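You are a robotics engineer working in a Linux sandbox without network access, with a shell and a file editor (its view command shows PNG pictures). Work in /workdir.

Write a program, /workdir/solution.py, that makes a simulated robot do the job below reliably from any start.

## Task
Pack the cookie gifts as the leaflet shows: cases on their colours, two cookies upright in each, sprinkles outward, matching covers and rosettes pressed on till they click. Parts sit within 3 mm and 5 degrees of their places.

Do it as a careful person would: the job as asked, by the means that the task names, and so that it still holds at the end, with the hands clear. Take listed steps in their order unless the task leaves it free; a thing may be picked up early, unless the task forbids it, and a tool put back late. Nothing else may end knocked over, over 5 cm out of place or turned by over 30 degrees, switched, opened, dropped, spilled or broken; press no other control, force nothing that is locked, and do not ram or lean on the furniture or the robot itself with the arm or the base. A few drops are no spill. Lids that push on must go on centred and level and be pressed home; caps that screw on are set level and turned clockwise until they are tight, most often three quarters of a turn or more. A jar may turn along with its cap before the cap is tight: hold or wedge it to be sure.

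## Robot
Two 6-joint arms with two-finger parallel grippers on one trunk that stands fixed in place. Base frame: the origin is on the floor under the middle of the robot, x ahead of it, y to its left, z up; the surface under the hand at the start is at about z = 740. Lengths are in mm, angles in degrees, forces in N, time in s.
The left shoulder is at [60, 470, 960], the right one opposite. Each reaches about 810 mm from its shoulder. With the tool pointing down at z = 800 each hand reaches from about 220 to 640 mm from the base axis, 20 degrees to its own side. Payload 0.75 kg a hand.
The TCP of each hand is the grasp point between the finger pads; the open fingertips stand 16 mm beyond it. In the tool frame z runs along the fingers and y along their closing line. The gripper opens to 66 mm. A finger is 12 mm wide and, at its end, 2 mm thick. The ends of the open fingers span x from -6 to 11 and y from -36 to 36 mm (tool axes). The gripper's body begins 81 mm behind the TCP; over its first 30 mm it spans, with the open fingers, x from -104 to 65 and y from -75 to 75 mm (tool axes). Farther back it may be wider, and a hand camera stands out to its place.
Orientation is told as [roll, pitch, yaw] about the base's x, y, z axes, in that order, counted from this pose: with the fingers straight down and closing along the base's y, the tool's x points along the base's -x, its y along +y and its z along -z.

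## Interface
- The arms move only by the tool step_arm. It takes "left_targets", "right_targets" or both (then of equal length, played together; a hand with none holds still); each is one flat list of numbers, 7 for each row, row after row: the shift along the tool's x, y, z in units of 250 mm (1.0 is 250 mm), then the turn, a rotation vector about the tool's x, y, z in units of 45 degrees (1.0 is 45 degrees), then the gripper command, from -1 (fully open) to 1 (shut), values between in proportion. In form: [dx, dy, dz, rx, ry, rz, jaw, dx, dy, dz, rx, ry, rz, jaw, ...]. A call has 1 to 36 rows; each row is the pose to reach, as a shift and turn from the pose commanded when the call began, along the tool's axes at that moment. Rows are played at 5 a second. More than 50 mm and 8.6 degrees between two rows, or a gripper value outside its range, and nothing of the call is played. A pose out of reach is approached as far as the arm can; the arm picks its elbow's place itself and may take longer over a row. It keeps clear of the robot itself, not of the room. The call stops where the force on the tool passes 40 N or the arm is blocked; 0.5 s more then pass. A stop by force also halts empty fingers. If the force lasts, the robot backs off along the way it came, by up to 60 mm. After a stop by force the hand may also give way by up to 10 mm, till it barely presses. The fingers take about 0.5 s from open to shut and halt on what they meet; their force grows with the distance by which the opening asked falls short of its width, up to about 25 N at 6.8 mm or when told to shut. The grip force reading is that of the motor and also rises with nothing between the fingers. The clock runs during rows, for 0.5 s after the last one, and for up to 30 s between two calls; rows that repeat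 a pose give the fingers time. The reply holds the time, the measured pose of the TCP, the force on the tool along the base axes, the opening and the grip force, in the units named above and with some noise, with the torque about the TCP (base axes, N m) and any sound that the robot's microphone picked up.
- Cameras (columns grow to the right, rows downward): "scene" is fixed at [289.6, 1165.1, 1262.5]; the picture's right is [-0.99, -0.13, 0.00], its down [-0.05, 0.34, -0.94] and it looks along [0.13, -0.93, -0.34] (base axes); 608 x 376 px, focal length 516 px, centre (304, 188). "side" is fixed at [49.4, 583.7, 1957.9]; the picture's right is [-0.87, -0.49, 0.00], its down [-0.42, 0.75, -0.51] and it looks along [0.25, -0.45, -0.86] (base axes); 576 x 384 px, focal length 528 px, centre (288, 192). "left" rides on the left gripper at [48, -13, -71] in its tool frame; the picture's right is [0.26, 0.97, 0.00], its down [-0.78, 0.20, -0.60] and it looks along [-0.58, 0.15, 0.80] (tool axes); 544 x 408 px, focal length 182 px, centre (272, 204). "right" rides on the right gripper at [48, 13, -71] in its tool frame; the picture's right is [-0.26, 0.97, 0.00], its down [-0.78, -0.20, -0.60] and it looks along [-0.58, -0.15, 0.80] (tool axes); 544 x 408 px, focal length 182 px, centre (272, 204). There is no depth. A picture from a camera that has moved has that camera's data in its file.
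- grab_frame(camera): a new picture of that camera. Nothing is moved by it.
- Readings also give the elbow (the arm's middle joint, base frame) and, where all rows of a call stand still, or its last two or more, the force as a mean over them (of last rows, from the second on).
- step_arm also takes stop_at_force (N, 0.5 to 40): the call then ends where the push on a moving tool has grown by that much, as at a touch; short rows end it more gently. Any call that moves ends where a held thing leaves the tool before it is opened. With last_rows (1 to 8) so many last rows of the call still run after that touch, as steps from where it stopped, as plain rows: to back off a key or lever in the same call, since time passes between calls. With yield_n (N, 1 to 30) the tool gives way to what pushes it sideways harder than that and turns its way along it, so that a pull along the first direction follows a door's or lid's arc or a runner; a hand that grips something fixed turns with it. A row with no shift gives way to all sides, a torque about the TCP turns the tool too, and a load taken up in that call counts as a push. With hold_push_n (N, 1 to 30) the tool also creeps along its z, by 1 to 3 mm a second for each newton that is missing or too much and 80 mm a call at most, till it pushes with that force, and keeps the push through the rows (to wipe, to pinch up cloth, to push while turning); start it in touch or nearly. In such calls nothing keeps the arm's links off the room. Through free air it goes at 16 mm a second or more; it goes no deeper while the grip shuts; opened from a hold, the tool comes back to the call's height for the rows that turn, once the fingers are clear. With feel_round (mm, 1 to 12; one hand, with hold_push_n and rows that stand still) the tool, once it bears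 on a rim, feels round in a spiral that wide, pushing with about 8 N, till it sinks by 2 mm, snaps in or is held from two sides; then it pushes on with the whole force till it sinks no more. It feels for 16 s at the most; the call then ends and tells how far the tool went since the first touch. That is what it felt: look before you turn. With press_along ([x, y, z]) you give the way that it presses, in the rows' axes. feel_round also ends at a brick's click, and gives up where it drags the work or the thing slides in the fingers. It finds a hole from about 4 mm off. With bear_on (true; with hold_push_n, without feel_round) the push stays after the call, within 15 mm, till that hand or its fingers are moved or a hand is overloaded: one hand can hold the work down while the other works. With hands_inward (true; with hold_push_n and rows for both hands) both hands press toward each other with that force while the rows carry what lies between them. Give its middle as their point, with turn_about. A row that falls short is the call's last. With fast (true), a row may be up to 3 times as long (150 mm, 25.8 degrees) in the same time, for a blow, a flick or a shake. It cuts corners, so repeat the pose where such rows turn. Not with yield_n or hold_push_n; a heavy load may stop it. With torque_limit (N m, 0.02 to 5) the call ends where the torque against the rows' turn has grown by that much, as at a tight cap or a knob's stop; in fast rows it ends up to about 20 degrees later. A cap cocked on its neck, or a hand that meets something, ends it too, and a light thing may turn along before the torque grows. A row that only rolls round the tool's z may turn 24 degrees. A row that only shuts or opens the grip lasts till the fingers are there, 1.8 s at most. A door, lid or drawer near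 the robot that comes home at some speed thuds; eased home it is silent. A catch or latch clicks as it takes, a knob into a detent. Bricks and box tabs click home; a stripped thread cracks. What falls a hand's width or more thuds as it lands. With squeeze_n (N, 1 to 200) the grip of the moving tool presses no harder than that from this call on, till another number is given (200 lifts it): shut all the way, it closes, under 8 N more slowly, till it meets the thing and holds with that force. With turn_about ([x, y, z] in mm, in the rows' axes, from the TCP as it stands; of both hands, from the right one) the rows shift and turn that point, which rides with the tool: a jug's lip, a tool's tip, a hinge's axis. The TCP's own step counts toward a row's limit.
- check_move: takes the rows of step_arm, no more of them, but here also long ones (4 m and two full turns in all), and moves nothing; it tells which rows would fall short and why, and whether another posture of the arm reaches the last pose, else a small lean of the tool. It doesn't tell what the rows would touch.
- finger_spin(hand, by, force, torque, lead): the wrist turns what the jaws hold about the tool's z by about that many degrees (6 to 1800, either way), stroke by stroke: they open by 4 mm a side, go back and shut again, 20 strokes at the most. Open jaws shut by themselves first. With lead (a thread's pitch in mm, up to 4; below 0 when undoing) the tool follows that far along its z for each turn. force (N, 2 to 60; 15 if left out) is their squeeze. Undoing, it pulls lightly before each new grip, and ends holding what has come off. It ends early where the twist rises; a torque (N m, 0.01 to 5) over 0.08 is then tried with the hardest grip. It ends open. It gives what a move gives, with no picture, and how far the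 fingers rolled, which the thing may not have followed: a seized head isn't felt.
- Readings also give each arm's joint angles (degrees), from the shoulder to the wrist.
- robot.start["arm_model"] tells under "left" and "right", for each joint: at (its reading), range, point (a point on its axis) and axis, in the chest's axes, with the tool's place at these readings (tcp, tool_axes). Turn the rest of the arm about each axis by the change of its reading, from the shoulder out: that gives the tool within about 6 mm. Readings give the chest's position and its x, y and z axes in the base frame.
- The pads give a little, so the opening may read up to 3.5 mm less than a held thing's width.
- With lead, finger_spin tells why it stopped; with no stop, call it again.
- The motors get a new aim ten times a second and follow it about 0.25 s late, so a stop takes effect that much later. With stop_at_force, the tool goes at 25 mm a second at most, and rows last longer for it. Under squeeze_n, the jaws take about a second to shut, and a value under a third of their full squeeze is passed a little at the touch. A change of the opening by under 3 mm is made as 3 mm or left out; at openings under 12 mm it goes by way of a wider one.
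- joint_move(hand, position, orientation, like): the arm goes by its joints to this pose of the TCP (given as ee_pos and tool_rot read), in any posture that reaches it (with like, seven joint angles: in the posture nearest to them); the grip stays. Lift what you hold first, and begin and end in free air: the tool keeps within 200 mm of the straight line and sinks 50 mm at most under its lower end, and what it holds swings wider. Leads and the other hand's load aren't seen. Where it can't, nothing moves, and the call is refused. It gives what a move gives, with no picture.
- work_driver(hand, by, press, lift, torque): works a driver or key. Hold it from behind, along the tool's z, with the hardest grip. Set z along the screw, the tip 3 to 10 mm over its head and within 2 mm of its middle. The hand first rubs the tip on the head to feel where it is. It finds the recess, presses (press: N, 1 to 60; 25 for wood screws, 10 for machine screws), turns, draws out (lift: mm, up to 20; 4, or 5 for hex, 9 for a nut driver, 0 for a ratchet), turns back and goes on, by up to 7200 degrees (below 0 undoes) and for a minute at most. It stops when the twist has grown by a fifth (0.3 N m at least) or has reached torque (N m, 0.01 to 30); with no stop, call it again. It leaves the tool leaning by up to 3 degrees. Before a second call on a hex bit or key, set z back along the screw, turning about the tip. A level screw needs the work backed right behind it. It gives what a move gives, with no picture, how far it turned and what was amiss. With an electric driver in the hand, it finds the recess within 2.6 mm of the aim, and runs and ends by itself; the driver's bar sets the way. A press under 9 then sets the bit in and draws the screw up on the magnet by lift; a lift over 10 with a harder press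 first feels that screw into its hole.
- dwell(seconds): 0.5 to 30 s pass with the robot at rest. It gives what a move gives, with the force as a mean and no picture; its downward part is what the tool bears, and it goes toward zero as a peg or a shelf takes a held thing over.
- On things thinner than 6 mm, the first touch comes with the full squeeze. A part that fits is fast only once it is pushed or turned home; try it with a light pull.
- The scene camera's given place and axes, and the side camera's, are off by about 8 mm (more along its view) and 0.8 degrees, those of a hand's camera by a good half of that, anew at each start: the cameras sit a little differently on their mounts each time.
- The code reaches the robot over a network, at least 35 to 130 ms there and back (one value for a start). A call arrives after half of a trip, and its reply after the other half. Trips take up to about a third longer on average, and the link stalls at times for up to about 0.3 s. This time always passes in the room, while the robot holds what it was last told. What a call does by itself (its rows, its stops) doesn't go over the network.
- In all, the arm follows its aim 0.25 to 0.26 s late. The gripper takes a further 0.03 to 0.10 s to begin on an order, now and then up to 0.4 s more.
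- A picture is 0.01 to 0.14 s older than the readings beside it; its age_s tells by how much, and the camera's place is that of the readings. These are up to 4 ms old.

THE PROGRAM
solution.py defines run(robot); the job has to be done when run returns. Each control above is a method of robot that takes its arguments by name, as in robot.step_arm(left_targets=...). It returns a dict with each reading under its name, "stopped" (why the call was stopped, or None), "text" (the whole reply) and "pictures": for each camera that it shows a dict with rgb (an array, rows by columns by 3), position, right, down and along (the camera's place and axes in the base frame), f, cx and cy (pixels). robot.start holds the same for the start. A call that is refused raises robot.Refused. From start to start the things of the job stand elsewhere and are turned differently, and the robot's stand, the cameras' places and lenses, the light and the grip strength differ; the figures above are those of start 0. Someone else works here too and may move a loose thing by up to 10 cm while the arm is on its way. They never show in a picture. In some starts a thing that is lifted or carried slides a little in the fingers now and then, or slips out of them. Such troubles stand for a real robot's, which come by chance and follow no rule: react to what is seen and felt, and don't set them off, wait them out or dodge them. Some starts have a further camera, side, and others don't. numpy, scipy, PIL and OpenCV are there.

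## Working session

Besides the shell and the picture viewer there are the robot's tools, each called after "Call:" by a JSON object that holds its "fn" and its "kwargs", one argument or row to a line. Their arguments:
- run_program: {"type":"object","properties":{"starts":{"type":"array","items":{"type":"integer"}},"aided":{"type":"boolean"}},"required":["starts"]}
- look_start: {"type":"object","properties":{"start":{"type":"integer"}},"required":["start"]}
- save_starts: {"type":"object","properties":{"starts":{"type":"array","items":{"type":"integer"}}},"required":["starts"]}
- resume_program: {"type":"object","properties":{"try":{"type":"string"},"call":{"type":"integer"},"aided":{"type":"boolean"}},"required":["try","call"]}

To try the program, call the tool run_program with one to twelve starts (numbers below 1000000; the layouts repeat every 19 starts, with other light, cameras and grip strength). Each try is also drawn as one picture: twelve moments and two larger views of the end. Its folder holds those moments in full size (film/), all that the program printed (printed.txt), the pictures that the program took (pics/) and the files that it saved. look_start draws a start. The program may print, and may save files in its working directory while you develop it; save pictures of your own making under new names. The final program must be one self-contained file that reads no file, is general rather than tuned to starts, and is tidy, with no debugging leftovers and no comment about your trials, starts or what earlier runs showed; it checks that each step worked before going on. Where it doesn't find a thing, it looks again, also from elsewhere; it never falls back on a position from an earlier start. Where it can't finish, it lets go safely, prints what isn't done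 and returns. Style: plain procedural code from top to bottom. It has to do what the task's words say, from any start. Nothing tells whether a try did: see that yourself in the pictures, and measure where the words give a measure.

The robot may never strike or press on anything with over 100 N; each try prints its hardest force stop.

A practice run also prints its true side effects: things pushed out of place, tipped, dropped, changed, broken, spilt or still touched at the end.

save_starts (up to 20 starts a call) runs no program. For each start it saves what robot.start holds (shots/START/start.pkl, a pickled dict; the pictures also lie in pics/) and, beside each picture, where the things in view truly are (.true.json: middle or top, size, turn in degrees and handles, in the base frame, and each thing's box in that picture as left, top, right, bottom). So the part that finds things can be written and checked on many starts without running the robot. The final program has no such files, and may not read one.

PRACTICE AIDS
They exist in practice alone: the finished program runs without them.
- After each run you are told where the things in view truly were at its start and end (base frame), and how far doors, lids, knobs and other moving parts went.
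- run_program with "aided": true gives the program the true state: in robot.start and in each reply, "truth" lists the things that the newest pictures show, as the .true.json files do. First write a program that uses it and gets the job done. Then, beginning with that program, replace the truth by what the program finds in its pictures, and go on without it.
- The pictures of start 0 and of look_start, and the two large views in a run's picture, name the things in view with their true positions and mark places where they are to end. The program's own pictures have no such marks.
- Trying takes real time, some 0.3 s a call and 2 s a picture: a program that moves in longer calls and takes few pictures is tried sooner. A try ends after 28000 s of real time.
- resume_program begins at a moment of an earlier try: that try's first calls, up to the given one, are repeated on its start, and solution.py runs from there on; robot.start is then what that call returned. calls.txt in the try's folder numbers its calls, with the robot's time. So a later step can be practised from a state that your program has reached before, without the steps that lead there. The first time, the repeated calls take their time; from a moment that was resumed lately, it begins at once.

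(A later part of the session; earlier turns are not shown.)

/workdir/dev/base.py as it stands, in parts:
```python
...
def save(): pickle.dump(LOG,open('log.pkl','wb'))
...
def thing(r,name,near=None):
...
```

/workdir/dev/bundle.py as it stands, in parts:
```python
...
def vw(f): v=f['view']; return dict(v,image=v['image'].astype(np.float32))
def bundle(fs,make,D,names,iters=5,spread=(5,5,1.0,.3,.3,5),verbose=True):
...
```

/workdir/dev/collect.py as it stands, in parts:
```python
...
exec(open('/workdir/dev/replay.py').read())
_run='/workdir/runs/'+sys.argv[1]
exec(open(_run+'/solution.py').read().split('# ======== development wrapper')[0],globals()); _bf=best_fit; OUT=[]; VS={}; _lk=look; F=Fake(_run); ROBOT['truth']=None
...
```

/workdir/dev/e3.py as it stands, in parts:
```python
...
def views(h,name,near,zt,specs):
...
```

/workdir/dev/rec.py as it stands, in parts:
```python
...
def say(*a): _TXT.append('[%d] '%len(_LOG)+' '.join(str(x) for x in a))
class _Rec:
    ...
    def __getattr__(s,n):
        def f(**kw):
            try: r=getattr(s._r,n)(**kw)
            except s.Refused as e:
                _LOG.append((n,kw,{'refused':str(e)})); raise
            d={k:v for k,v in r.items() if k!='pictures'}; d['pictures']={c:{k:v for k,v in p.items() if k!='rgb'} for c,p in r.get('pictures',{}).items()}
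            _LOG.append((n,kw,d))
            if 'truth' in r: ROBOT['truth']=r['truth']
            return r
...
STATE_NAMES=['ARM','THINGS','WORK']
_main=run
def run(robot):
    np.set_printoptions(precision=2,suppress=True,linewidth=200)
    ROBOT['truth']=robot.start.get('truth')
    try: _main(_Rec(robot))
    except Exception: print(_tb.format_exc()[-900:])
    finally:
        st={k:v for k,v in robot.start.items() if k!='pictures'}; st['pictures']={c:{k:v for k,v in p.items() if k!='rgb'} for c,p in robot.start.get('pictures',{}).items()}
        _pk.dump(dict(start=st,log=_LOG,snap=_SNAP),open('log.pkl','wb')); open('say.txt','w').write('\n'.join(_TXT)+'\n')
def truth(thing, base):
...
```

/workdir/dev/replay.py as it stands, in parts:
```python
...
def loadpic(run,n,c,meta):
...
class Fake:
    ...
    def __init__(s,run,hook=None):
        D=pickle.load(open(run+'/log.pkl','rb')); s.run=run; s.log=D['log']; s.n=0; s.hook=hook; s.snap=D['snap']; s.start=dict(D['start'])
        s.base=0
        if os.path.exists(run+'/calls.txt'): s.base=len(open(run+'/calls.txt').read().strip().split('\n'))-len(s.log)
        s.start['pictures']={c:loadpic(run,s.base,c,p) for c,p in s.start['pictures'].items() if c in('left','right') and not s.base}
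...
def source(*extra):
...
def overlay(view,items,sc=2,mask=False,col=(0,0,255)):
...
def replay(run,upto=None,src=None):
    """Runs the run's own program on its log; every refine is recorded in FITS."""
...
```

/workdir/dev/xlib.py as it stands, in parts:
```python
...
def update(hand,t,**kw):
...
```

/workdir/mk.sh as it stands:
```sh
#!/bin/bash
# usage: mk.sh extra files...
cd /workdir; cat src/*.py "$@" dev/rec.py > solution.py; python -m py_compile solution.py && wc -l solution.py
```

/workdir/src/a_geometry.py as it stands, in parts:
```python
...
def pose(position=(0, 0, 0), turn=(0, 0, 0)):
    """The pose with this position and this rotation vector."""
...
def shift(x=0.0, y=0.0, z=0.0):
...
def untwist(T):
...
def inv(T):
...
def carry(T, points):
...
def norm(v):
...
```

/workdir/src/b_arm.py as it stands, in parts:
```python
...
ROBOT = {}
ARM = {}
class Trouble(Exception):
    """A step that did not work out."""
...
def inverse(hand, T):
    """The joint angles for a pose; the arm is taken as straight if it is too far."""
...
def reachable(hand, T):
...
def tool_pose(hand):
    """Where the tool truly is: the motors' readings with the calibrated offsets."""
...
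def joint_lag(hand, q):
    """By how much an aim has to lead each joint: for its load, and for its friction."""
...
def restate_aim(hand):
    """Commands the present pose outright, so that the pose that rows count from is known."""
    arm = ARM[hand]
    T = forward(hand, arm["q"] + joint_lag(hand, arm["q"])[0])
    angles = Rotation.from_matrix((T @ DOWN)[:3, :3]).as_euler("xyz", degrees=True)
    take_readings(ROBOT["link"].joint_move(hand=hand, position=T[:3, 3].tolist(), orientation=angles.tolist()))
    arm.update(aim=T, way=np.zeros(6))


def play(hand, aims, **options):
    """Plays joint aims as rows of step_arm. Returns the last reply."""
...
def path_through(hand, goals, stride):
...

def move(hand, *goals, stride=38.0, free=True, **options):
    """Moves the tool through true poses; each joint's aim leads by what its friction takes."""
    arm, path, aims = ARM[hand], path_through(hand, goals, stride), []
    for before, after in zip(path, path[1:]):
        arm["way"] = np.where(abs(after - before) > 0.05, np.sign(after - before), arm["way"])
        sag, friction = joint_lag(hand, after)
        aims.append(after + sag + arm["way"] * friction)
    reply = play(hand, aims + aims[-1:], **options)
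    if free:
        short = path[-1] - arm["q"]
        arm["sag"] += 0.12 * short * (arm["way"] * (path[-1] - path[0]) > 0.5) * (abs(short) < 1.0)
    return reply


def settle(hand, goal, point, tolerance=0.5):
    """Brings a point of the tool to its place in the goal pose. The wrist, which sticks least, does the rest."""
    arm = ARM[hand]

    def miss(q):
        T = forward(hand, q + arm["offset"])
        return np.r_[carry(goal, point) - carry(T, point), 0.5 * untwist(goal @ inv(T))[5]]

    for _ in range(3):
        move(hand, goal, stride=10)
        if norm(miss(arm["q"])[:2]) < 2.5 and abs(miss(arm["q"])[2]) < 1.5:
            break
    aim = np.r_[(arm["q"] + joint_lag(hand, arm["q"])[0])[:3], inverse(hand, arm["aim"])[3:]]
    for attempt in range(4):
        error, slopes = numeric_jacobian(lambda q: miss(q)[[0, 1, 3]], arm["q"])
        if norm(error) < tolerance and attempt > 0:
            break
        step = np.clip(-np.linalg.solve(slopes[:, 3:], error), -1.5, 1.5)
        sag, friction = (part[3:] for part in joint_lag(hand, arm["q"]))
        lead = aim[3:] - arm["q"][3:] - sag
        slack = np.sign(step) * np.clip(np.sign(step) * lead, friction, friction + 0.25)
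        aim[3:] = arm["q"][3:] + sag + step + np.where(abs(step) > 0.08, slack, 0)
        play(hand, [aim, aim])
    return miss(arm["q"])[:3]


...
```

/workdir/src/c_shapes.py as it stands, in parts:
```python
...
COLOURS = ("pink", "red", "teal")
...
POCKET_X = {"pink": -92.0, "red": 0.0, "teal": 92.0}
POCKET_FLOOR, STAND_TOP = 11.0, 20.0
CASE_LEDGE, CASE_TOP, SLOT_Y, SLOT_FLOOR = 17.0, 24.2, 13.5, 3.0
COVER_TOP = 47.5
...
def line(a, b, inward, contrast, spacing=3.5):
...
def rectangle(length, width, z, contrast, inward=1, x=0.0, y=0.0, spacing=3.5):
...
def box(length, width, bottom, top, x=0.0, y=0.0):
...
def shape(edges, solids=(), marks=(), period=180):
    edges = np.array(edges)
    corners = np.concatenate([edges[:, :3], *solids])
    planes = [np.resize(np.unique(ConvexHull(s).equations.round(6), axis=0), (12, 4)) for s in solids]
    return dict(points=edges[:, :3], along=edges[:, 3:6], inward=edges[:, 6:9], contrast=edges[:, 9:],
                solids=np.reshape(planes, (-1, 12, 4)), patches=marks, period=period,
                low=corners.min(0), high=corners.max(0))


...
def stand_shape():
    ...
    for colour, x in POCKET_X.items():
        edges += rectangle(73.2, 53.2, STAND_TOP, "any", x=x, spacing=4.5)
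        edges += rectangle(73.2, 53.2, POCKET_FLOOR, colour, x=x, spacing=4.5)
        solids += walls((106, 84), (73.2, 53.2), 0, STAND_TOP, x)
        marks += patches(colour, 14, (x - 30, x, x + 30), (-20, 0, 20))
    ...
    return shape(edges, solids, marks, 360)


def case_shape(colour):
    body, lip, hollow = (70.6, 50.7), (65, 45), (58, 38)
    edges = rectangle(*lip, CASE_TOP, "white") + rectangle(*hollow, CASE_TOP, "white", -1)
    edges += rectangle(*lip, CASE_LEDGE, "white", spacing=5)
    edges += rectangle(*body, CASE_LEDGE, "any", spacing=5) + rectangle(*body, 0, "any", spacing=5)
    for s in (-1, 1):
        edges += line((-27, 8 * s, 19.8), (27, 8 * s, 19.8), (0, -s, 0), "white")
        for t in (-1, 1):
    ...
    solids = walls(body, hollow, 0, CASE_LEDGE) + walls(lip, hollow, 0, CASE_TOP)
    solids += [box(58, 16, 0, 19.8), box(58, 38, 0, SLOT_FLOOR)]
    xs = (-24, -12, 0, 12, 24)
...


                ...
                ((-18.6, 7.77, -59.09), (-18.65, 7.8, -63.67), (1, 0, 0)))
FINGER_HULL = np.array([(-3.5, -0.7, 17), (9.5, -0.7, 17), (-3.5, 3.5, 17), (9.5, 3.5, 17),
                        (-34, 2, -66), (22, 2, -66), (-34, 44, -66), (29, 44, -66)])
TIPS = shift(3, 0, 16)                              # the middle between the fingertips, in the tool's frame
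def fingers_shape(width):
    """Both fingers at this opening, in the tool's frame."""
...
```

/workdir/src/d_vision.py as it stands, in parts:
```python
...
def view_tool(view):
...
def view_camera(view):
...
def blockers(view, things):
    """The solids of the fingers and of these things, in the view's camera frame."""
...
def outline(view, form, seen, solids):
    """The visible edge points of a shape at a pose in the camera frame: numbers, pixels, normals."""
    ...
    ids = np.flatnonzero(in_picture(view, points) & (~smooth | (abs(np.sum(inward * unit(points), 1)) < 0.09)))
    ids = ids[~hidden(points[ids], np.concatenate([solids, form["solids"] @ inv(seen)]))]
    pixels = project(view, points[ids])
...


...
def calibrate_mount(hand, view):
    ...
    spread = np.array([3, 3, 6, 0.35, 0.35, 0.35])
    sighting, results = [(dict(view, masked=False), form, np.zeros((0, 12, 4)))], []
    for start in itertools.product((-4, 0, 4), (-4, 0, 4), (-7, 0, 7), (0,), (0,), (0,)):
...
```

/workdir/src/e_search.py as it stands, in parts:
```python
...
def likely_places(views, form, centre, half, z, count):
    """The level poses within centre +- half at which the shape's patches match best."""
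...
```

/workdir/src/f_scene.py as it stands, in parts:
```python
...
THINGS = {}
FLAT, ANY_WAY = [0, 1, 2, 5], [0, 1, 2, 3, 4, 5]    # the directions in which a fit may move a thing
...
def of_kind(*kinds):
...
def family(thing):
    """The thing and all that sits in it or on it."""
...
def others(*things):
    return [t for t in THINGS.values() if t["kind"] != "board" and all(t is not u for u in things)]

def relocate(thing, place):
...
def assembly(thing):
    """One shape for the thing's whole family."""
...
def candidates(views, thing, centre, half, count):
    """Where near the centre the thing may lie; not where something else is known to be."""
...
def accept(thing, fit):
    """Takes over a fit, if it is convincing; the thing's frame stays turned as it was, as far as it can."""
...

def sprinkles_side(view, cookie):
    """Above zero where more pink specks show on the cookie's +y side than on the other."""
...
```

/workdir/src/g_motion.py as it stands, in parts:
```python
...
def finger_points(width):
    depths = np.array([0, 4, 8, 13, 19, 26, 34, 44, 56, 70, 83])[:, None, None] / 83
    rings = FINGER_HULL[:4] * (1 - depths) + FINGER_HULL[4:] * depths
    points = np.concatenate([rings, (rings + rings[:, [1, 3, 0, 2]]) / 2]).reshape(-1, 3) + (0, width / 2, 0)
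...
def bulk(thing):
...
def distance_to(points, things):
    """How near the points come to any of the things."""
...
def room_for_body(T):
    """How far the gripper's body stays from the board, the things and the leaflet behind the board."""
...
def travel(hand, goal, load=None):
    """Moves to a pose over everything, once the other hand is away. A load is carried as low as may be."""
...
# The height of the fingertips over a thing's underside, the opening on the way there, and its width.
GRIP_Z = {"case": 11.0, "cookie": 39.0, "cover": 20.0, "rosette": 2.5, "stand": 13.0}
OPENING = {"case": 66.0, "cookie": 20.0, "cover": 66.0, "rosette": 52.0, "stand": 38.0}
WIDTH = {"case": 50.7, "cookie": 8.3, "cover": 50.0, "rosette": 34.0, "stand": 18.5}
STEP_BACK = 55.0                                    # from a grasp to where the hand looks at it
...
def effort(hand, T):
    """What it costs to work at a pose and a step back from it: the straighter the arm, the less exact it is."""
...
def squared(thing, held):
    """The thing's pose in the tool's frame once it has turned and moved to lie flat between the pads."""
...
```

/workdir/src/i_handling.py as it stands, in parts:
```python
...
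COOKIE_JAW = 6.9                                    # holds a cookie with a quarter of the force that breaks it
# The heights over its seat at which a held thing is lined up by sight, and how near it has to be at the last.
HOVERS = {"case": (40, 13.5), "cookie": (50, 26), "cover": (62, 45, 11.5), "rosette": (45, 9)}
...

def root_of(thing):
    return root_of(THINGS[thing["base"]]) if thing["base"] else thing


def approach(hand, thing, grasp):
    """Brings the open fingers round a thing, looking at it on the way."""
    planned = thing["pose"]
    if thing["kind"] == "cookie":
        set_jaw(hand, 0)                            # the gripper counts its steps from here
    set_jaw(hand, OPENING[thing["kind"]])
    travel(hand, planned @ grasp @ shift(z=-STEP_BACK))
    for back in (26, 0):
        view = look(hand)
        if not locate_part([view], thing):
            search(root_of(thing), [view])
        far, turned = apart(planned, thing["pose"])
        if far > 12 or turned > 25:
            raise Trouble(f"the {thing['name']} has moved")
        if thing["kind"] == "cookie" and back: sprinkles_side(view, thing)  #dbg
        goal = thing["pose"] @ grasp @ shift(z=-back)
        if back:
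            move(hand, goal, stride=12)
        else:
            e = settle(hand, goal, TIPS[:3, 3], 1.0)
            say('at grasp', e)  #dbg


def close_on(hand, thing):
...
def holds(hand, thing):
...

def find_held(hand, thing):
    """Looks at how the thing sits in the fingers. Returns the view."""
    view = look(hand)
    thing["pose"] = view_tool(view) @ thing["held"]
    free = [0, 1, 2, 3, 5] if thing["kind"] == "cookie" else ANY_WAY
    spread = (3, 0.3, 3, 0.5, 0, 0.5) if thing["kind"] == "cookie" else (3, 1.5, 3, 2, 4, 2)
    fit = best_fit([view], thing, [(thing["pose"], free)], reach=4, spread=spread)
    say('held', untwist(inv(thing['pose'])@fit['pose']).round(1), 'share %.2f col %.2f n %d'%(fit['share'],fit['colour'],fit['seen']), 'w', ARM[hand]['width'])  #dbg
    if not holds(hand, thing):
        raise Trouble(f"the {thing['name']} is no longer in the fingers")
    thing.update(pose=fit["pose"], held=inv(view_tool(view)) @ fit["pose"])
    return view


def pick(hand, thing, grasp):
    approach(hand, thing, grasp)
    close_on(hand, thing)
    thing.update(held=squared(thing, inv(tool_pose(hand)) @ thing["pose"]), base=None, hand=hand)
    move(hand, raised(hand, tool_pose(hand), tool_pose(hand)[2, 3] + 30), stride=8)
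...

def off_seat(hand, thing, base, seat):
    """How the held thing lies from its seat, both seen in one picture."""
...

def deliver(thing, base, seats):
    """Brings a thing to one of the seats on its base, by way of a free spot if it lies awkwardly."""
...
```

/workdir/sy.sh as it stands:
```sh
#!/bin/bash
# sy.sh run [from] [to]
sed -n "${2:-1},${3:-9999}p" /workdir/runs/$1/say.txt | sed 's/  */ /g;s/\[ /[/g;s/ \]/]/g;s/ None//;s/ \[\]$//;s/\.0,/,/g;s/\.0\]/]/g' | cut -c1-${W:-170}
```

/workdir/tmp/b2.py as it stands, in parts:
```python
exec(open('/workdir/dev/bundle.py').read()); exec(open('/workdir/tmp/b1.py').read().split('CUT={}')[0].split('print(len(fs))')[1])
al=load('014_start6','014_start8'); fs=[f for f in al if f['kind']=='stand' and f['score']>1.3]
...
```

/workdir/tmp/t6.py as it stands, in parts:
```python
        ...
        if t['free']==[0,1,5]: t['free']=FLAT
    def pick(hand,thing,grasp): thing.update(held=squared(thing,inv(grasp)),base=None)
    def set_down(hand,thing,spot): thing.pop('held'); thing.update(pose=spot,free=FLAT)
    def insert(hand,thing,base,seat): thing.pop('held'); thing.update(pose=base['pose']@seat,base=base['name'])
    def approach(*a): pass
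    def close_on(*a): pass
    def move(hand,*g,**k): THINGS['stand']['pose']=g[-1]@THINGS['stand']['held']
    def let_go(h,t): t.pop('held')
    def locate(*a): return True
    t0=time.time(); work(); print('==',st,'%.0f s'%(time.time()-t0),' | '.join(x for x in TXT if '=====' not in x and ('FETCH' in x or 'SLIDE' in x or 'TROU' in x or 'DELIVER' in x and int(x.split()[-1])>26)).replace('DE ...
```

View /workdir/tmp/a.png

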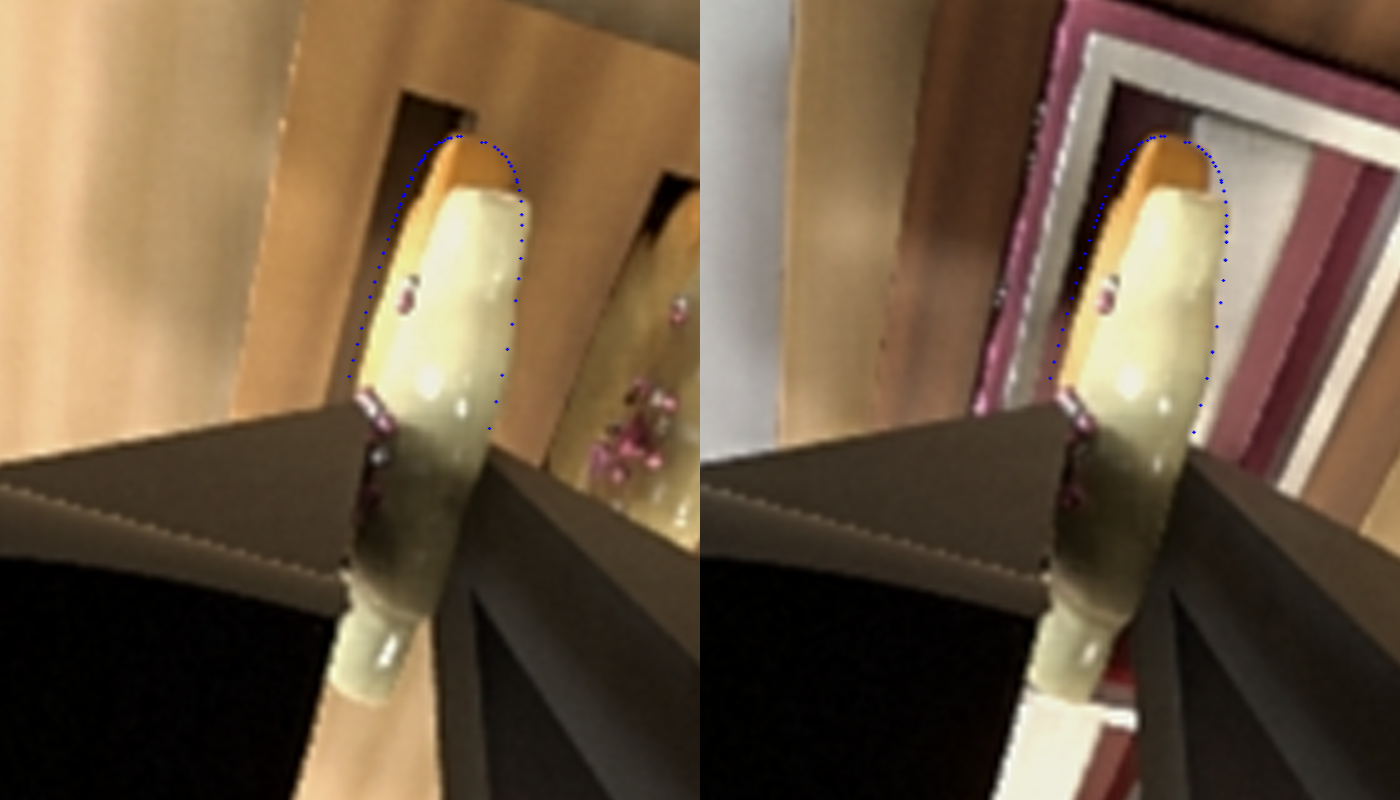

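```bash
cd /workdir && python - <<'EOF'
def sub(p,*pairs):
    s=open(p).read()
    for a,b in zip(pairs[::2],pairs[1::2]):
        assert s.count(a)==1,(p,a,s.count(a)); s=s.replace(a,b)
    open(p,'w').write(s)
def cut(p,a,b,new):
    s=open(p).read(); i=s.index(a); j=s.index(b,i) if b else len(s); open(p,'w').write(s[:i]+new+s[j:])
open('dev/ed.py','w').write('''def sub(p,*pairs):
    p='/workdir/src/'+[f for f in __import__('os').listdir('/workdir/src') if f.startswith(p)][0]; s=open(p).read()
    for a,b in zip(pairs[::2],pairs[1::2]):
        assert s.count(a)==1,(p,a,s.count(a)); s=s.replace(a,b)
    open(p,'w').write(s)
def cut(p,a,b,new):
    p='/workdir/src/'+[f for f in __import__('os').listdir('/workdir/src') if f.startswith(p)][0]
    s=open(p).read(); i=s.index(a); j=s.index(b,i) if b else len(s); open(p,'w').write(s[:i]+new+s[j:])
''')
exec(open('dev/ed.py').read())
sub('c_','POCKET_FLOOR, STAND_TOP = 11.0, 20.0','POCKET_FLOOR, STAND_TOP = 12.0, 19.8',
 '= 17.0, 24.2, 13.5, 3.0','= 16.1, 24.0, 13.5, 3.0',
 'rectangle(73.2, 53.2, STAND_TOP, "any", x=x, spacing=4.5)','rectangle(73.1, 53.4, STAND_TOP, "any", x=x, spacing=4.5)',
 'rectangle(73.2, 53.2, POCKET_FLOOR, colour, x=x, spacing=4.5)','rectangle(70.6, 51, POCKET_FLOOR + 0.7, colour, x=x, spacing=4.5)',
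 '(106, 84), (73.2, 53.2)','(106, 84), (73.1, 53.4)',
 '(70.6, 50.7), (65, 45), (58, 38)','(70.7, 50.8), (64.9, 45.3), (58, 38.1)',
 '    edges += rectangle(*lip, CASE_LEDGE, "white", spacing=5)\n','',
 'line((-27, 8 * s, 19.8), (27, 8 * s, 19.8)','line((-27, 7.9 * s, 19.5), (27, 7.9 * s, 19.5)','box(58, 16, 0, 19.8)','box(58, 15.8, 0, 19.5)',
 '''FINGER_HULL = np.array([(-3.5, -0.7, 17), (9.5, -0.7, 17), (-3.5, 3.5, 17), (9.5, 3.5, 17),
                        (-34, 2, -66), (22, 2, -66), (-34, 44, -66), (29, 44, -66)])''',
 '''FINGER_HULL = np.array([(-3.5, -0.3, 17), (9.5, -0.3, 17), (-3.5, 3.5, 17), (9.5, 3.5, 17),
                        (-34, 7, -66), (22, 7, -66), (-34, 44, -66), (29, 44, -66), (-9, 0.2, -22), (9, 0.2, -22)])''',
 'np.resize(np.unique(ConvexHull(s).equations.round(6), axis=0), (12, 4))','np.resize(np.unique(ConvexHull(s).equations.round(6), axis=0), (14, 4))',
 'np.reshape(planes, (-1, 12, 4))','np.reshape(planes, (-1, 14, 4))')
sub('d_','np.zeros((0, 12, 4))','form["solids"]')
sub('g_','FINGER_HULL[4:] * depths','FINGER_HULL[4:8] * depths','GRIP_Z = {"case": 11.0','GRIP_Z = {"case": 10.5','"case": 50.7','"case": 50.8','"cover": 50.0','"cover": 51.2')
cut('b_','def move(','def settle(','''def move(hand, *goals, stride=38.0, free=True, **options):
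    """Moves the tool through true poses; each joint's aim leads by what its friction takes."""
    arm, path, aims = ARM[hand], path_through(hand, goals, stride), []
    way, last = np.zeros(6), path[0]
    for q in path[1:]:
        moving = abs(q - last) > 0.05
        way, last = np.where(moving, np.sign(q - last), way), np.where(moving, q, last)
        sag, friction = joint_lag(hand, q)
        aims.append(q + sag + way * friction)
    reply = play(hand, aims + aims[-1:], **options)
    if free:
        short = path[-1] - arm["q"]
        arm["sag"] += 0.12 * short * (way * (path[-1] - path[0]) > 0.5) * (abs(short) < 1.0)
    return reply


''')
sub('b_','arm.update(aim=T, way=np.zeros(6))','arm["aim"] = T')
sub('f_','all(t is not u for u in things)]','all(t["name"] != u["name"] for u in things)]')
cut('f_','def locate(','def sprinkles_side','''def root_of(thing):
    return root_of(THINGS[thing["base"]]) if thing["base"] else thing


def locate(views, thing, half=14):
    """Finds a thing that stands on the table, at most half away from where it was."""
    near = candidates(views, thing, thing["pose"][:2, 3], (half, half), 2 if half < 30 else 4)
    return accept(thing, best_fit(views, thing, [(thing["pose"], thing["free"])] + near))


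def locate_part(views, thing):
    """Finds any thing near where it was: a cookie by its rack, a gift by itself, as it has play in the stand."""
    root = root_of(thing)
    if root is thing or root["kind"] != "stand":
        return locate(views, root)
    case = next(t for t in of_kind("case") if t["colour"] == thing["colour"])
    before = case["pose"]
    near = likely_places(views, assembly(case), before[:2, 3], (9, 9), before[2, 3], 1)[0][1]
    if not accept(case, best_fit(views, case, [(before, FLAT), (near, FLAT)], reach=4)):
        return False
    moved = shift(*(case["pose"] - before)[:3, 3])
    relocate(case, inv(moved) @ case["pose"])
    relocate(root, moved @ root["pose"])
    return True


''')
cut('i_','# The heights over its seat','def approach(','''# Heights over its seat: a held thing clears the gifts beside it, and it is about to touch the seat's rim.
CLEAR_Z = {"case": 40.0, "cookie": 64.0, "cover": 64.0, "rosette": 40.0}
ENTRY_Z = {"case": 12.0, "cookie": 25.0, "cover": 12.0, "rosette": 9.0}
RELEASE = {"case": 66.0, "cookie": 14.0, "cover": 66.0, "rosette": 46.0, "stand": 38.0}
GIVE = {"case": 0.52, "cover": 0.7}                 # the thing's share in what it and the pads give in a grip


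''')
cut('i_','def find_held(','def pick(','''def find_held(hand, thing):
    """Looks at how the thing sits in the fingers, where it can only slide and swing. Returns the view."""
    view, kind = look(hand), thing["kind"]
    if not holds(hand, thing):
        raise Trouble(f"the {thing['name']} is no longer in the fingers")
    thing["pose"] = view_tool(view) @ squared(thing, thing["held"])
    narrow = np.array([1, 1 - GIVE.get(kind, 0) * (1 - ARM[hand]["width"] / WIDTH[kind]), 1])
    form = dict(thing["shape"], points=thing["shape"]["points"] * narrow,
                solids=thing["shape"]["solids"] / np.r_[narrow, 1])
    spread = (3, 3, 3, 4, 4, 6) if kind == "rosette" else (3, 0.3, 3, 0.15, 4, 0.4)
    fit = best_fit([view], dict(thing, shape=form), [(thing["pose"], ANY_WAY)], reach=4, spread=spread)
    say('held', untwist(inv(thing['pose'])@fit['pose']).round(1), 'share %.2f col %.2f n %d'%(fit['share'],fit['colour'],fit['seen']), 'w', ARM[hand]['width'])  #dbg
    if kind == "cookie": return view  #dbg
    thing.update(pose=fit["pose"], held=inv(view_tool(view)) @ fit["pose"])
    return view


''')
cut('i_','def off_seat(','def deliver(','''def lookout(hand, thing, base, seat):
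    """The tool pose beside and over the seat from which the held thing hides the least of the base."""
    target, view, ways = base["pose"] @ seat, look(hand), []
    form = assembly(base)
    near = norm(form["points"][:, :2] - seat[:2, 3]) < 60
    for x, y in itertools.product((0, -25, 25, -50, 50), (0, -60, 60)):
        place = target @ shift(x, y, CLEAR_Z[thing["kind"]])
        T = place @ inv(thing["held"])
        if reachable(hand, T) and room_for_body(T) > 8 and distance_to(carry(place, bulk(thing)), others(thing)) > 7:
            view["q"] = inverse(hand, T) - ARM[hand]["offset"]
            solids = blockers(view, others(thing, *family(base)) + [dict(thing, pose=place)])
            seen = near[outline(view, form, inv(view_camera(view)) @ base["pose"], solids)[0]].sum()
            ways.append((seen - 0.3 * np.hypot(x, y) - effort(hand, T @ shift(z=STEP_BACK / 2)), len(ways), T))
    say('lookout', len(ways), round(max(ways)[0]), (inv(target) @ max(ways)[2] @ thing['held'])[:2, 3])  #dbg
    return max(ways)[2]


def off_seat(hand, thing, base, seat):
    """How the held thing lies from its seat, both seen in one picture."""
    view = find_held(hand, thing)
    fitted = THINGS[base["base"]] if base["kind"] == "cover" else base
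    before = untwist(inv(base["pose"] @ seat) @ thing["pose"]).round(1)  #dbg
    accept(fitted, best_fit([view], fitted, [(fitted["pose"], FLAT)], reach=2, spread=(0.3, 0.3, 0.3, 0, 0, 0.15)))
    say('  OFF', before, untwist(inv(base["pose"] @ seat) @ thing["pose"]).round(1)); truth(thing, base)  #dbg
    return untwist(inv(base["pose"] @ seat) @ thing["pose"])


def line_up(hand, thing, base, seat):
    """Holds the thing just over the rim of its seat."""
    for _ in range(4):
        goal = shift(z=ENTRY_Z[thing["kind"]]) @ base["pose"] @ seat @ inv(thing["held"])
        e = settle(hand, goal, thing["held"][:3, 3])
        say('settled', e)  #dbg
        off = off_seat(hand, thing, base, seat)
        if norm(off[:2]) < 0.7 and abs(off[5]) < 1.2 and abs(off[4]) < 2:
            return


def press_home(hand, goal):
    """Presses down ever harder, until the catch clicks."""
    ROBOT["heard"] = ""
    for depth in (0, 3, 6, 9, 12):
        r = move(hand, shift(z=-depth) @ goal, stride=25 if depth else 4, free=False)
        say('press', depth, r[hand + '_ft_force'], (tool_pose(hand)[:3, 3] - goal[:3, 3]).round(1), ROBOT['heard'])  #dbg
        if "click" in ROBOT["heard"]:
            return True
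    return False


def insert(hand, thing, base, seat):
    """Lowers the held thing into its seat, and checks that it stays there."""
    kind = thing["kind"]
    for attempt in range(3):
        travel(hand, lookout(hand, thing, base, seat), thing)
        if not locate_part([find_held(hand, thing)], base):
            raise Trouble(f"the {base['name']} is not where it was")
        goal = base["pose"] @ seat @ inv(thing["held"])
        move(hand, shift(z=CLEAR_Z[kind]) @ goal, shift(z=ENTRY_Z[kind] + 8) @ goal, stride=15)
        line_up(hand, thing, base, seat)
        goal = shift(*(base["pose"] @ seat - tool_pose(hand) @ thing["held"])[:3, 3]) @ tool_pose(hand)
        if kind in ("cover", "rosette"):
            home = press_home(hand, goal)
            off_seat(hand, thing, base, seat)
        else:
            move(hand, shift(z=-0.5) @ goal, stride=4, free=False)
            off = off_seat(hand, thing, base, seat)
            home = off[2] < 8 if kind == "cookie" else off[2] < 3.5 and abs(off[4]) < 3
        if home:
            break
        move(hand, shift(z=CLEAR_Z[kind]) @ goal, stride=8, free=False)
    else:
        raise Trouble(f"the {thing['name']} does not go into its place")
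    view = let_go(hand, thing)
    thing.update(pose=base["pose"] @ seat)
    locate_part([view], base)
    thing.update(pose=base["pose"] @ seat)
    fit = best_fit([view], thing, [(thing["pose"], ANY_WAY)], reach=4, spread=(3, 3, 3, 4, 4, 4))
    say('PLACED', thing['name'], untwist(inv(thing['pose'])@fit['pose']).round(1), 'share %.2f col %.2f n %d'%(fit['share'],fit['colour'],fit['seen'])); truth(thing, base)  #dbg
    thing.update(base=base["name"], free=FLAT)


''')
s=open('dev/rec.py').read()
s=s.replace("_main=run\n","""_main=run; _FITS=[]; _look=look; _best=best_fit
def look(h): v=_look(h); v['n']=len(_LOG); v['width']=ARM[h]['width']; return v
def best_fit(views,thing,starts,**k):
    f=_best(views,thing,starts,**k); v=views[-1]
    if len(views)==1 and 'pose' in f: _FITS.append(dict(n=v['n'],name=thing['name'],kind=thing['kind'],colour=thing['colour'],held='held' in thing,base=thing['base'],pose=f['pose'],start=thing['pose'],score=f['score'],
        view=dict(hand=v['hand'],q=v['q'],width=v['width'],camera=view_camera(v),tool=view_tool(v),gain=ARM[v['hand']]['gain']),things={t['name']:(t['pose'],t['base']) for t in THINGS.values()}))
    return f
def reshape(t): t['shape']=globals()[t['kind']+'_shape'](*([t['colour']] if t['colour'] else []))
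""").replace("snap=_SNAP)","snap=_SNAP,fits=_FITS)")
open('dev/rec.py','w').write(s)
EOF
cat > dev/bundle2.py <<'EOF'
exec(open('/workdir/dev/bundle.py').read())
SH={}
def shp(name):
    if name not in SH:
        w=name.split(); SH[name]=globals()[w[1]+'_shape'](w[0]) if w[0] in COLOURS else globals()[w[0]+'_shape']()
    return SH[name]
def load(*runs,keep=lambda f:True):
    o=[]
    for r in runs:
        run='/workdir/runs/'+r; D=pickle.load(open(run+'/log.pkl','rb')); base=len(open(run+'/calls.txt').read().strip().split('\n'))-len(D['log'])
        for f in D['fits']:
            if not keep(f): continue
            v=f['view']; p=loadpic(run,0,v['hand'],D['log'][f['n']-1][2]['pictures'][v['hand']])
            v.update(image=np.clip(p['rgb']*v['gain'],0,255).round().astype(np.uint8),focal=p['f'],centre=np.array([p['cx'],p['cy']])-.5,fingers=fingers_shape(v['width']))
            def fam(n): return [n]+[x for k,(P,b) in f['things'].items() if b==n for x in fam(k)]
            own=fam(f['name']); f['run']=r
            f['solids']=np.concatenate([v['fingers'][1]@inv(v['tool'])@v['camera']]+[shp(k)['solids']@inv(P)@v['camera'] for k,(P,b) in f['things'].items() if k not in own and k!='board'])
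            f['kids']=[(k,inv(f['things'][f['name']][0])@f['things'][k][0]) for k in own[1:]]; o.append(f)
    return o
def show(fs,sc,crop,cols,pose=lambda f:f['pose']):
    o=[]; c=[int(x*sc) for x in crop]
    for ff in fs:
        ff=ff if isinstance(ff,list) else [ff]; v=vw(ff[0]); it=[]
        for f in ff:
            parts=[(f['name'],np.eye(4))]+f['kids']
            it+=[(shp(k),inv(v['camera'])@pose(f)@T,np.concatenate([f['solids']]+[shp(k2)['solids']@inv(pose(f)@T2)@v['camera'] for k2,T2 in parts if k2!=k])) for k,T in parts]
        im=overlay(v,it,sc)[c[1]:c[3],c[0]:c[2]].copy(); cv2.putText(im,'%s %d'%(ff[0]['run'][-6:],ff[0]['n']),(4,16),0,.6,(255,255,0),2); o.append(im)
    o+=[o[0]*0]*(-len(o)%cols); Image.fromarray(np.vstack([np.hstack(o[i:i+cols]) for i in range(0,len(o),cols)])).save('/workdir/tmp/a.png')
EOF
cat > dev/sf.py <<'EOF'
# python dev/sf.py RUN scale x0,y0,x1,y1 cols ids...
exec(open('/workdir/dev/bundle2.py').read())
_a=sys.argv[1:]; ids=[int(x) for x in _a[4:]]; fs=load(_a[0],keep=lambda f:f['n'] in ids)
show([list({f['name']:f for f in fs if f['n']==n}.values()) for n in ids],float(_a[1]),[int(x) for x in _a[2].split(',')],int(_a[3]))
EOF
python - <<'EOF'
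exec(open('/workdir/dev/replay.py').read()); exec(source())
print(len(np.unique(ConvexHull(FINGER_HULL).equations.round(6),axis=0)), [len(np.unique(f()['solids'][0].round(5),axis=0)) for f in(cookie_shape,rosette_shape)])
EOF
./mk.sh
```

```text
10 [12, 7]
1525 solution.py
```

```bash
cd /workdir && sed -i 's/(14, 4))/(12, 4))/;s/(-1, 14, 4)/(-1, 12, 4)/' src/c_shapes.py && ./mk.sh
```

```text
1525 solution.py
```

Call:
{"fn": "run_program", "kwargs": {
  "starts": [8,11],
  "aided": true
}}

```text
start 8: the program ran to its end; ended at 562 s after 436 calls; force stops 0; side effects: cg cookie is still touched; picture: runs/015_start8/film.png
truly, at the start (base frame, mm): gift display stand middle [483.0, -22.0, 758.0], turned -91.0 degrees; pink cookie case middle [318.0, -219.0, 760.0], turned -134.0 degrees; gift cookie middle [460.0, 208.0, 780.0], turned -91.0 degrees; gift cookie middle [455.0, -252.0, 780.0], turned -91.0 degrees; red cookie case middle [345.0, 141.0, 760.0], turned 96.0 degrees; gift cookie middle [496.0, 208.0, 780.0], turned -91.0 degrees; gift cookie middle [491.0, -252.0, 780.0], turned -91.0 degrees; teal cookie case middle [389.0, -31.0, 760.0], turned 178.0 degrees; gift cookie middle [532.0, 208.0, 780.0], turned -91.0 degrees; gift cookie middle [527.0, -252.0, 780.0], turned -91.0 degrees; pink striped cover middle [462.0, -448.0, 774.0], turned 104.0 degrees; gold rosette middle [327.0, 312.0, 755.0], turned 22.0 degrees; red striped cover middle [598.0, -325.0, 774.0], turned -75.0 degrees; gold rosette middle [549.0, 299.0, 755.0], turned -161.0 degrees; teal striped cover middle [595.0, -421.0, 774.0], turned 73.0 degrees; gold rosette middle [619.0, 266.0, 755.0], turned 121.0 degrees
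truly, at the end (base frame, mm): gift display stand middle [350.0, -4.0, 758.0], turned -91.0 degrees; pink cookie case middle [351.0, 87.0, 772.0], turned 89.0 degrees; gift cookie middle [337.0, 88.0, 791.0], turned -91.0 degrees; gift cookie middle [337.0, -96.0, 791.0], turned -91.0 degrees; red cookie case middle [349.0, -5.0, 772.0], turned 89.0 degrees; gift cookie middle [333.0, -6.0, 790.0], turned -91.0 degrees; gift cookie middle [259.0, -491.0, 1008.0], turned -180.0 degrees; teal cookie case middle [350.0, -96.0, 772.0], turned -91.0 degrees; gift cookie middle [365.0, 86.0, 791.0], turned 89.0 degrees; gift cookie middle [363.0, -95.0, 791.0], turned 87.0 degrees; pink striped cover middle [462.0, -448.0, 774.0], turned 104.0 degrees; gold rosette middle [327.0, 312.0, 755.0], turned 22.0 degrees; red striped cover middle [597.0, -325.0, 774.0], turned -75.0 degrees; gold rosette middle [548.0, 299.0, 755.0], turned -161.0 degrees; teal striped cover middle [594.0, -421.0, 774.0], turned 73.0 degrees; gold rosette middle [619.0, 266.0, 755.0], turned 121.0 degrees
3 the red case has moved
9 the red case is not where it was

start 11: the program ran to its end; ended at 210 s after 147 calls; force stops 0; side effects: cg case pink is still touched; picture: runs/015_start11/film.png
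truly, at the start (base frame, mm): gift display stand middle [407.0, 99.0, 758.0], turned 170.0 degrees; pink cookie case middle [283.0, -143.0, 760.0], turned -127.0 degrees; gift cookie middle [409.0, 360.0, 780.0], turned -90.0 degrees; gift cookie middle [409.0, -100.0, 780.0], turned -90.0 degrees; red cookie case middle [465.0, 236.0, 760.0], turned -96.0 degrees; gift cookie middle [445.0, 360.0, 780.0], turned -90.0 degrees; gift cookie middle [445.0, -100.0, 780.0], turned -90.0 degrees; teal cookie case middle [557.0, 227.0, 760.0], turned 131.0 degrees; gift cookie middle [481.0, 360.0, 780.0], turned -90.0 degrees; gift cookie middle [481.0, -100.0, 780.0], turned -90.0 degrees; pink striped cover middle [452.0, -279.0, 774.0], turned -9.0 degrees; gold rosette middle [373.0, 503.0, 755.0], turned -70.0 degrees; red striped cover middle [562.0, -260.0, 774.0], turned 25.0 degrees; gold rosette middle [416.0, 435.0, 755.0], turned 2.0 degrees; teal striped cover middle [273.0, -267.0, 774.0], turned -76.0 degrees; gold rosette middle [597.0, 379.0, 752.0], turned 161.0 degrees
truly, at the end (base frame, mm): gift display stand middle [292.0, 1.0, 758.0], turned -91.0 degrees; pink cookie case middle [260.0, -493.0, 972.0], turned 0.0 degrees; gift cookie middle [409.0, 360.0, 780.0], turned -90.0 degrees; gift cookie middle [409.0, -100.0, 780.0], turned -90.0 degrees; red cookie case middle [465.0, 236.0, 760.0], turned -96.0 degrees; gift cookie middle [445.0, 360.0, 780.0], turned -90.0 degrees; gift cookie middle [445.0, -100.0, 780.0], turned -90.0 degrees; teal cookie case middle [557.0, 227.0, 760.0], turned 131.0 degrees; gift cookie middle [481.0, 360.0, 780.0], turned -90.0 degrees; gift cookie middle [481.0, -100.0, 780.0], turned -90.0 degrees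; pink striped cover middle [452.0, -279.0, 774.0], turned -9.0 degrees; gold rosette middle [373.0, 503.0, 755.0], turned -70.0 degrees; red striped cover middle [562.0, -260.0, 774.0], turned 25.0 degrees; gold rosette middle [416.0, 435.0, 755.0], turned 2.0 degrees; teal striped cover middle [273.0, -267.0, 774.0], turned -76.0 degrees; gold rosette middle [597.0, 379.0, 752.0], turned 161.0 degrees
1 the pink case does not go into its place
```

```bash
cd /workdir; ./sy.sh 015_start11 17 | awk '/===== 1/{f=1} f' | sed 's/share //;s/col //;s/ 0\./ ./g;s/-0\./-./g' | cut -c1-100 | head -48; echo; ./sy.sh 015_start8 17 | grep -E "OFF|true|PLACED|=====|TROU|BAD" | sed 's/share //;s/col //;s/ 0\./ ./g;s/-0\./-./g' | cut -c1-100 | awk '/true/{sub(/^\[[0-9]+\]/,""); printf "%s",$0; next}{printf "\n%s",$0}'
```

```text
[61] ===== 1 put_case pink
[61] DELIVER pink case right lean 16 cost 16
[65] fit pink case [1. -.1 .2 . . .1] .88 .86 n 198 
[67] fit pink case [0. -.1 -.1 . . -.1] .94 .78 n 188 
[69] at grasp [-.53 .45 .07]
[70] closed 49.0 22.4
[72] held [1.5 .6 .9 -.1 -.7 -.1] .77 .64 n 172 w 49.0
[73] lookout 12 105 [-50. -60.]
[75] held [-1.6 .1 -4.2 -. 3.2 -.] .80 .57 n 169 w 43.0
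[75] fit stand [-1.9 .6 .2 . . -.2] .93 .98 n 281 
[80] settled [-.17 . 1.42]
[81] held [0. .2 -.4 -. .1 .] .81 .53 n 169 w 43.0
[81] fit stand [-.1 .1 .2 . . .1] .99 .89 n 291 
[81] OFF [-.2 -1.8 10.2 -. -. -.] [-.4 -1.9 10.1 -. -. -.1]
[81] true [-92.1 2.4 18.] yaw -1.0 tilt 0
[83] settled [-.03 .44 1.05]
[84] held [0. .2 -. -. . .] .80 .54 n 169 w 43.0
[84] fit stand [-.1 .1 -.1 . . .1] 1.00 .89 n 291 
[84] OFF [-.6 -1.8 10.9 .2 .1 -.2] [-.7 -1.7 11. .2 .1 -.3]
[84] true [-92. 1.4 19.] yaw -1.0 tilt 1
[87] settled [0.22 .44 -.69]
[88] held [0. .2 -. -. -. .] .82 .54 n 169 w 43.0
[88] fit stand [-.1 . .1 . . .] .99 .89 n 291 
[88] OFF [-.6 -1.4 12.9 .1 .1 .] [-.6 -1.5 12.8 .1 .1 -.]
[88] true [-92. 1.4 21.] yaw .0 tilt 0
[93] settled [-.23 .35 -.44]
[94] held [0. .2 -. -. -.1 .] .82 .53 n 169 w 43.0
[94] fit stand [0.2 -.1 .1 . . -.] 1.00 .89 n 292 
[94] OFF [-1. -1.8 12.8 -.1 -. -.] [-.7 -1.9 12.7 -.1 -. .]
[94] true [-92.1 2.4 21.] yaw .0 tilt 0
[96] held [-.2 .2 .1 -. .5 .] .80 .53 n 169 w 43.0
[96] fit stand [-.2 .2 -. . . .] .96 .89 n 275 
[96] OFF [0.1 -2.3 5.4 -.3 .3 -.] [-.2 -2.2 5.5 -.3 .3 -.1]
[96] true [-93.1 2.4 14.] yaw .0 tilt 0
[98] lookout 13 117 [-50. 60.]
[100] held [0.2 .2 -.2 -. -.2 .] .78 .60 n 169 w 43.0
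[100] fit stand [0.1 -.3 -.5 . . .1] .90 .98 n 251 
[104] settled [-.12 -. .3]
[105] held [-.1 .2 .1 -. .3 .] .79 .52 n 169 w 43.0
[105] fit stand [-.2 .1 .1 . . -.1] .98 .89 n 291 
[105] OFF [-.3 -2. 11.9 -.8 .4 -.2] [-.5 -1.7 11.8 -.8 .4 -.2]
[105] true [-92. 1.4 20.] yaw .0 tilt 1
[107] settled [0.18 .28 .12]
[108] held [-. .2 .1 -. . .] .81 .54 n 169 w 43.0
[108] fit stand [0.1 . .1 . . -.] .98 .89 n 292 
[108] OFF [-.6 -1.7 12.1 -.5 .2 .1] [-.5 -1.6 12. -.5 .2 .1]
[108] true [-93. 1.4 20.] yaw .0 tilt 0
[111] settled [-.01 .02 -.46]


[76] ===== 1 put_case pink
[96] OFF [-.1 -.7 11.9 .2 -.5 .2] [-.2 -.8 11.7 .2 -.5 .3] true [-92. -1.6 26.] yaw 1.0 tilt 1
[101] OFF [-1. .1 12.5 .5 . -.1] [-1.1 .2 12.2 .5 . -.1] true [-92. -.6 27.] yaw .0 tilt 0
[105] OFF [-.7 -.4 12.2 .2 -.1 -.1] [-1. -.3 12.1 .2 -.1 -.1] true [-92. -.6 27.] yaw .0 tilt 1
[109] OFF [-.3 -.3 10.2 .2 -.2 -.2] [-.4 -.4 10.1 .2 -.2 -.2] true [-92. -1.6 25.] yaw .0 tilt 1
[111] OFF [0.1 . -.7 .4 -.5 -.3] [0.3 .2 -.6 .4 -.5 -.3] true [-91. -.6 15.] yaw .0 tilt 0
[114] PLACED pink case [0.3 . -1.1 1.2 -.3 -.1] .91 .97 n 198 true [-91. -.6 14.] yaw .0 tilt 0
[114] ===== 2 put_case teal
[134] OFF [0.2 -.2 13.1 .2 .3 -.1] [-.1 . 13.5 .2 .3 -.2] true [93. -.4 27.] yaw .0 tilt 0
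[136] OFF [0.6 .1 .2 .4 .4 .] [0.5 .2 .4 .4 .4 -.] true [92. -.4 14.] yaw .0 tilt 0
[139] PLACED teal case [0.6 .5 .2 1. -. .] .99 .85 n 202 true [92. -.4 14.] yaw .0 tilt 0
[139] ===== 3 put_case red
[145] fit red case [3.6 10.1 1.4 . . -86.8] .12 .10 n 186 BAD
[145] TROUBLE the red case has moved
[181] OFF [1.2 -.9 10.9 .2 -. -.2] [1.1 -1. 10.8 .2 -. -.2] true [-1. -2. 23.] yaw .0 tilt 1
[184] OFF [1.5 -.6 12.2 -.1 -.2 -.] [1.4 -.9 12.1 -.1 -.2 .] true [0. -2. 25.] yaw .0 tilt 1
[187] OFF [1.3 -1. 12.1 -.1 -.1 .] [1.2 -1.2 11.9 -.1 -.1 .] true [0. -2. 25.] yaw .0 tilt 1
[193] OFF [3.9 .2 11. .4 -.9 -.1] [3.9 .2 10.8 .4 -.9 -.1] true [2. -1. 24.] yaw .0 tilt 2
[195] OFF [1.9 -.6 1.8 .4 -.8 -.2] [1.9 -.7 1.9 .4 -.8 -.1] true [0. -1. 15.] yaw .0 tilt 2
[198] PLACED red case [-.4 .2 -1.5 3.2 2. -.4] .99 .80 n 193 true [1. -1. 14.] yaw .0 tilt 0
[198] ===== 4 put_cookie pink
[221] OFF [-1.3 -1.8 26.5 -.5 .1 .1] [-1.3 -1.3 26.4 -.5 .1 .1] true [-.2 13. 44.] yaw .0 tilt 91
[224] OFF [-1.1 -.8 25.3 -.2 .1 -.] [-.9 -.8 25.2 -.2 .1 -.] true [0.8 13. 43.] yaw .0 tilt 90
[227] OFF [-1. -1. 25.2 -.2 .1 -.] [-1. -1. 25.2 -.2 .1 -.] true [0.8 13. 43.] yaw .0 tilt 90
[230] OFF [-1. -1. 25.2 -.3 .1 -.] [-1. -1. 25.2 -.3 .1 -.] true [-.2 13. 43.] yaw .0 tilt 90
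[232] OFF [-.7 -1. -.1 -.2 .1 -.1] [-.6 -.9 -.1 -.2 .1 -.1] true [0.8 13. 18.] yaw .0 tilt 90
[235] PLACED cookie 6 [1. 1.3 1.1 .8 .6 -.8] .64 .87 n 123 true [0.8 13. 18.] yaw .0 tilt 90
[235] ===== 5 put_cookie teal
[257] OFF [1. -.4 25.8 .4 .1 .2] [0.9 -.4 25.7 .4 .1 .1] true [0.2 -13. 44.] yaw .0 tilt 89
[263] OFF [1.1 -1. 26.1 .1 -.2 -.] [0.8 -.9 26. .1 -.2 -.] true [0.2 -13. 44.] yaw .0 tilt 89
[269] OFF [0. -.9 24.8 .2 .1 .1] [-. -1. 24.7 .2 .1 .1] true [0.2 -13. 43.] yaw .0 tilt 89
[275] OFF [0.2 -1.1 25.1 .2 .1 -.1] [0.2 -1.1 25. .2 .1 -.1] true [0.2 -13. 43.] yaw .0 tilt 89
[277] OFF [1.2 -1.7 .6 . -.2 -.3] [1. -1.6 .5 . -.2 -.3] true [-.8 -12. 19.] yaw .0 tilt 90
[280] PLACED cookie 3 [-1. .2 -.2 -2.6 -.6 .2] .66 .61 n 184 true [-.8 -12. 18.] yaw .0 tilt 90
[280] ===== 6 put_cookie red
[302] OFF [-2.4 -1.7 23.7 -.4 .4 -.] [-2.3 -1.3 23.5 -.4 .4 -.] true [-2.2 12. 37.] yaw .0 tilt 90
[305] OFF [-.7 -.8 24.5 -.1 -.1 .] [-.6 -.8 24.5 -.1 -.1 .] true [-.2 13. 38.] yaw .0 tilt 90
[308] OFF [-1.1 -1.1 25.3 -.1 . -.4] [-1.1 -1.1 25.3 -.1 . -.4] true [-1.2 12. 39.] yaw .0 tilt 90
[312] OFF [-1.1 -1.1 26.2 -.1 -. -.] [-1.1 -1.1 26.1 -.1 -. -.] true [-1.2 12. 40.] yaw .0 tilt 90
[314] OFF [-2.1 -1.6 4.3 -.2 .2 -.] [-2. -1.4 4.2 -.2 .2 -.] true [-1.2 12. 18.] yaw .0 tilt 89
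[317] PLACED cookie 5 [1.5 .8 .1 -1.1 .7 .2] .79 .64 n 141 true [-1.2 13. 18.] yaw .0 tilt 90
[317] ===== 7 put_cookie pink
[339] OFF [1.3 1.4 20.1 -. . -.] [1.2 1.4 19.6 -. . -.] true [-2.8 -14.1 38.] yaw .0 tilt 91
[345] OFF [0.7 1.1 13.9 . .3 .1] [0.8 1.4 13. . .3 .1] true [-2.8 -14.1 32.] yaw .0 tilt 90
[352] fit pink case [0. -.1 . . . .] .41 .33 n 37 BAD
[352] OFF [1.5 1.5 -.3 -.4 -.6 .2] [1.5 1.5 -.3 -.4 -.6 .2] true [-2.8 -14.1 18.] yaw .0 tilt 90
[360] fit pink case [-. -. -. . . .] .26 .34 n 35 BAD
[360] OFF [0.8 1.7 -2.5 -.7 -.8 .] [0.8 1.7 -2.5 -.7 -.8 .] true [-3.8 -14.1 18.] yaw .0 tilt 92
[362] fit pink case [-. -. -. . . .] .25 .29 n 36 BAD
[362] OFF [0.9 1. -1.4 -.9 -.7 .1] [0.9 1. -1.4 -.9 -.7 .1] true [-3.7 -15.1 19.] yaw .0 tilt 92
[365] PLACED cookie 4 [0.2 -1.4 . .6 .1 .4] .88 .63 n 8 true [-.8 -14. 19.] yaw .0 tilt 90
[365] ===== 8 put_cookie teal
[389] fit teal case [0. -. . . . .] .41 .47 n 76 BAD
[389] OFF [-.7 .9 .8 -.2 .1 -.2] [-.7 .9 .8 -.2 .1 -.2] true [1.8 14. 34.] yaw -2.0 tilt 91
[397] fit teal case [-.1 . -. . . .] .54 .45 n 48 BAD
[397] OFF [-.7 .6 -1.4 -.7 .3 .1] [-.7 .6 -1.4 -.7 .3 .1] true [0.8 14. 32.] yaw -1.0 tilt 90
[405] fit teal case [-.1 .1 -. . . .] .42 .54 n 43 BAD
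[405] OFF [-.9 1.2 -1. -.6 .3 .1] [-.9 1.2 -1. -.6 .3 .1] true [-.3 15. 33.] yaw -1.0 tilt 90
[413] OFF [0.5 -.3 -1.7 -.9 -.1 -.1] [0.4 .1 -1.1 -.9 -.1 -.1] true [1.8 14. 32.] yaw -2.0 tilt 91
[415] fit teal case [-. . -. . . .] .09 .29 n 44 BAD
[415] OFF [0.8 -.2 -1.8 -1.1 -.4 -.1] [0.8 -.2 -1.8 -1.1 -.4 -.1] true [1.8 13. 31.] yaw -2.0 tilt 91
[418] fit teal case [-2.3 4.7 -.1 . . 1.4] .58 .50 n 48 BAD
[418] PLACED cookie 1 [2.4 .5 .2 1.5 .9 -1.] .91 .88 n 181 true [-1.2 13. 19.] yaw -2.0 tilt 90
[418] ===== 9 put_cookie red
[434] fit red case [-3.8 -2.3 -.4 . . -1.6] .57 .41 n 130 BAD
[434] TROUBLE the red case is not where it was
```

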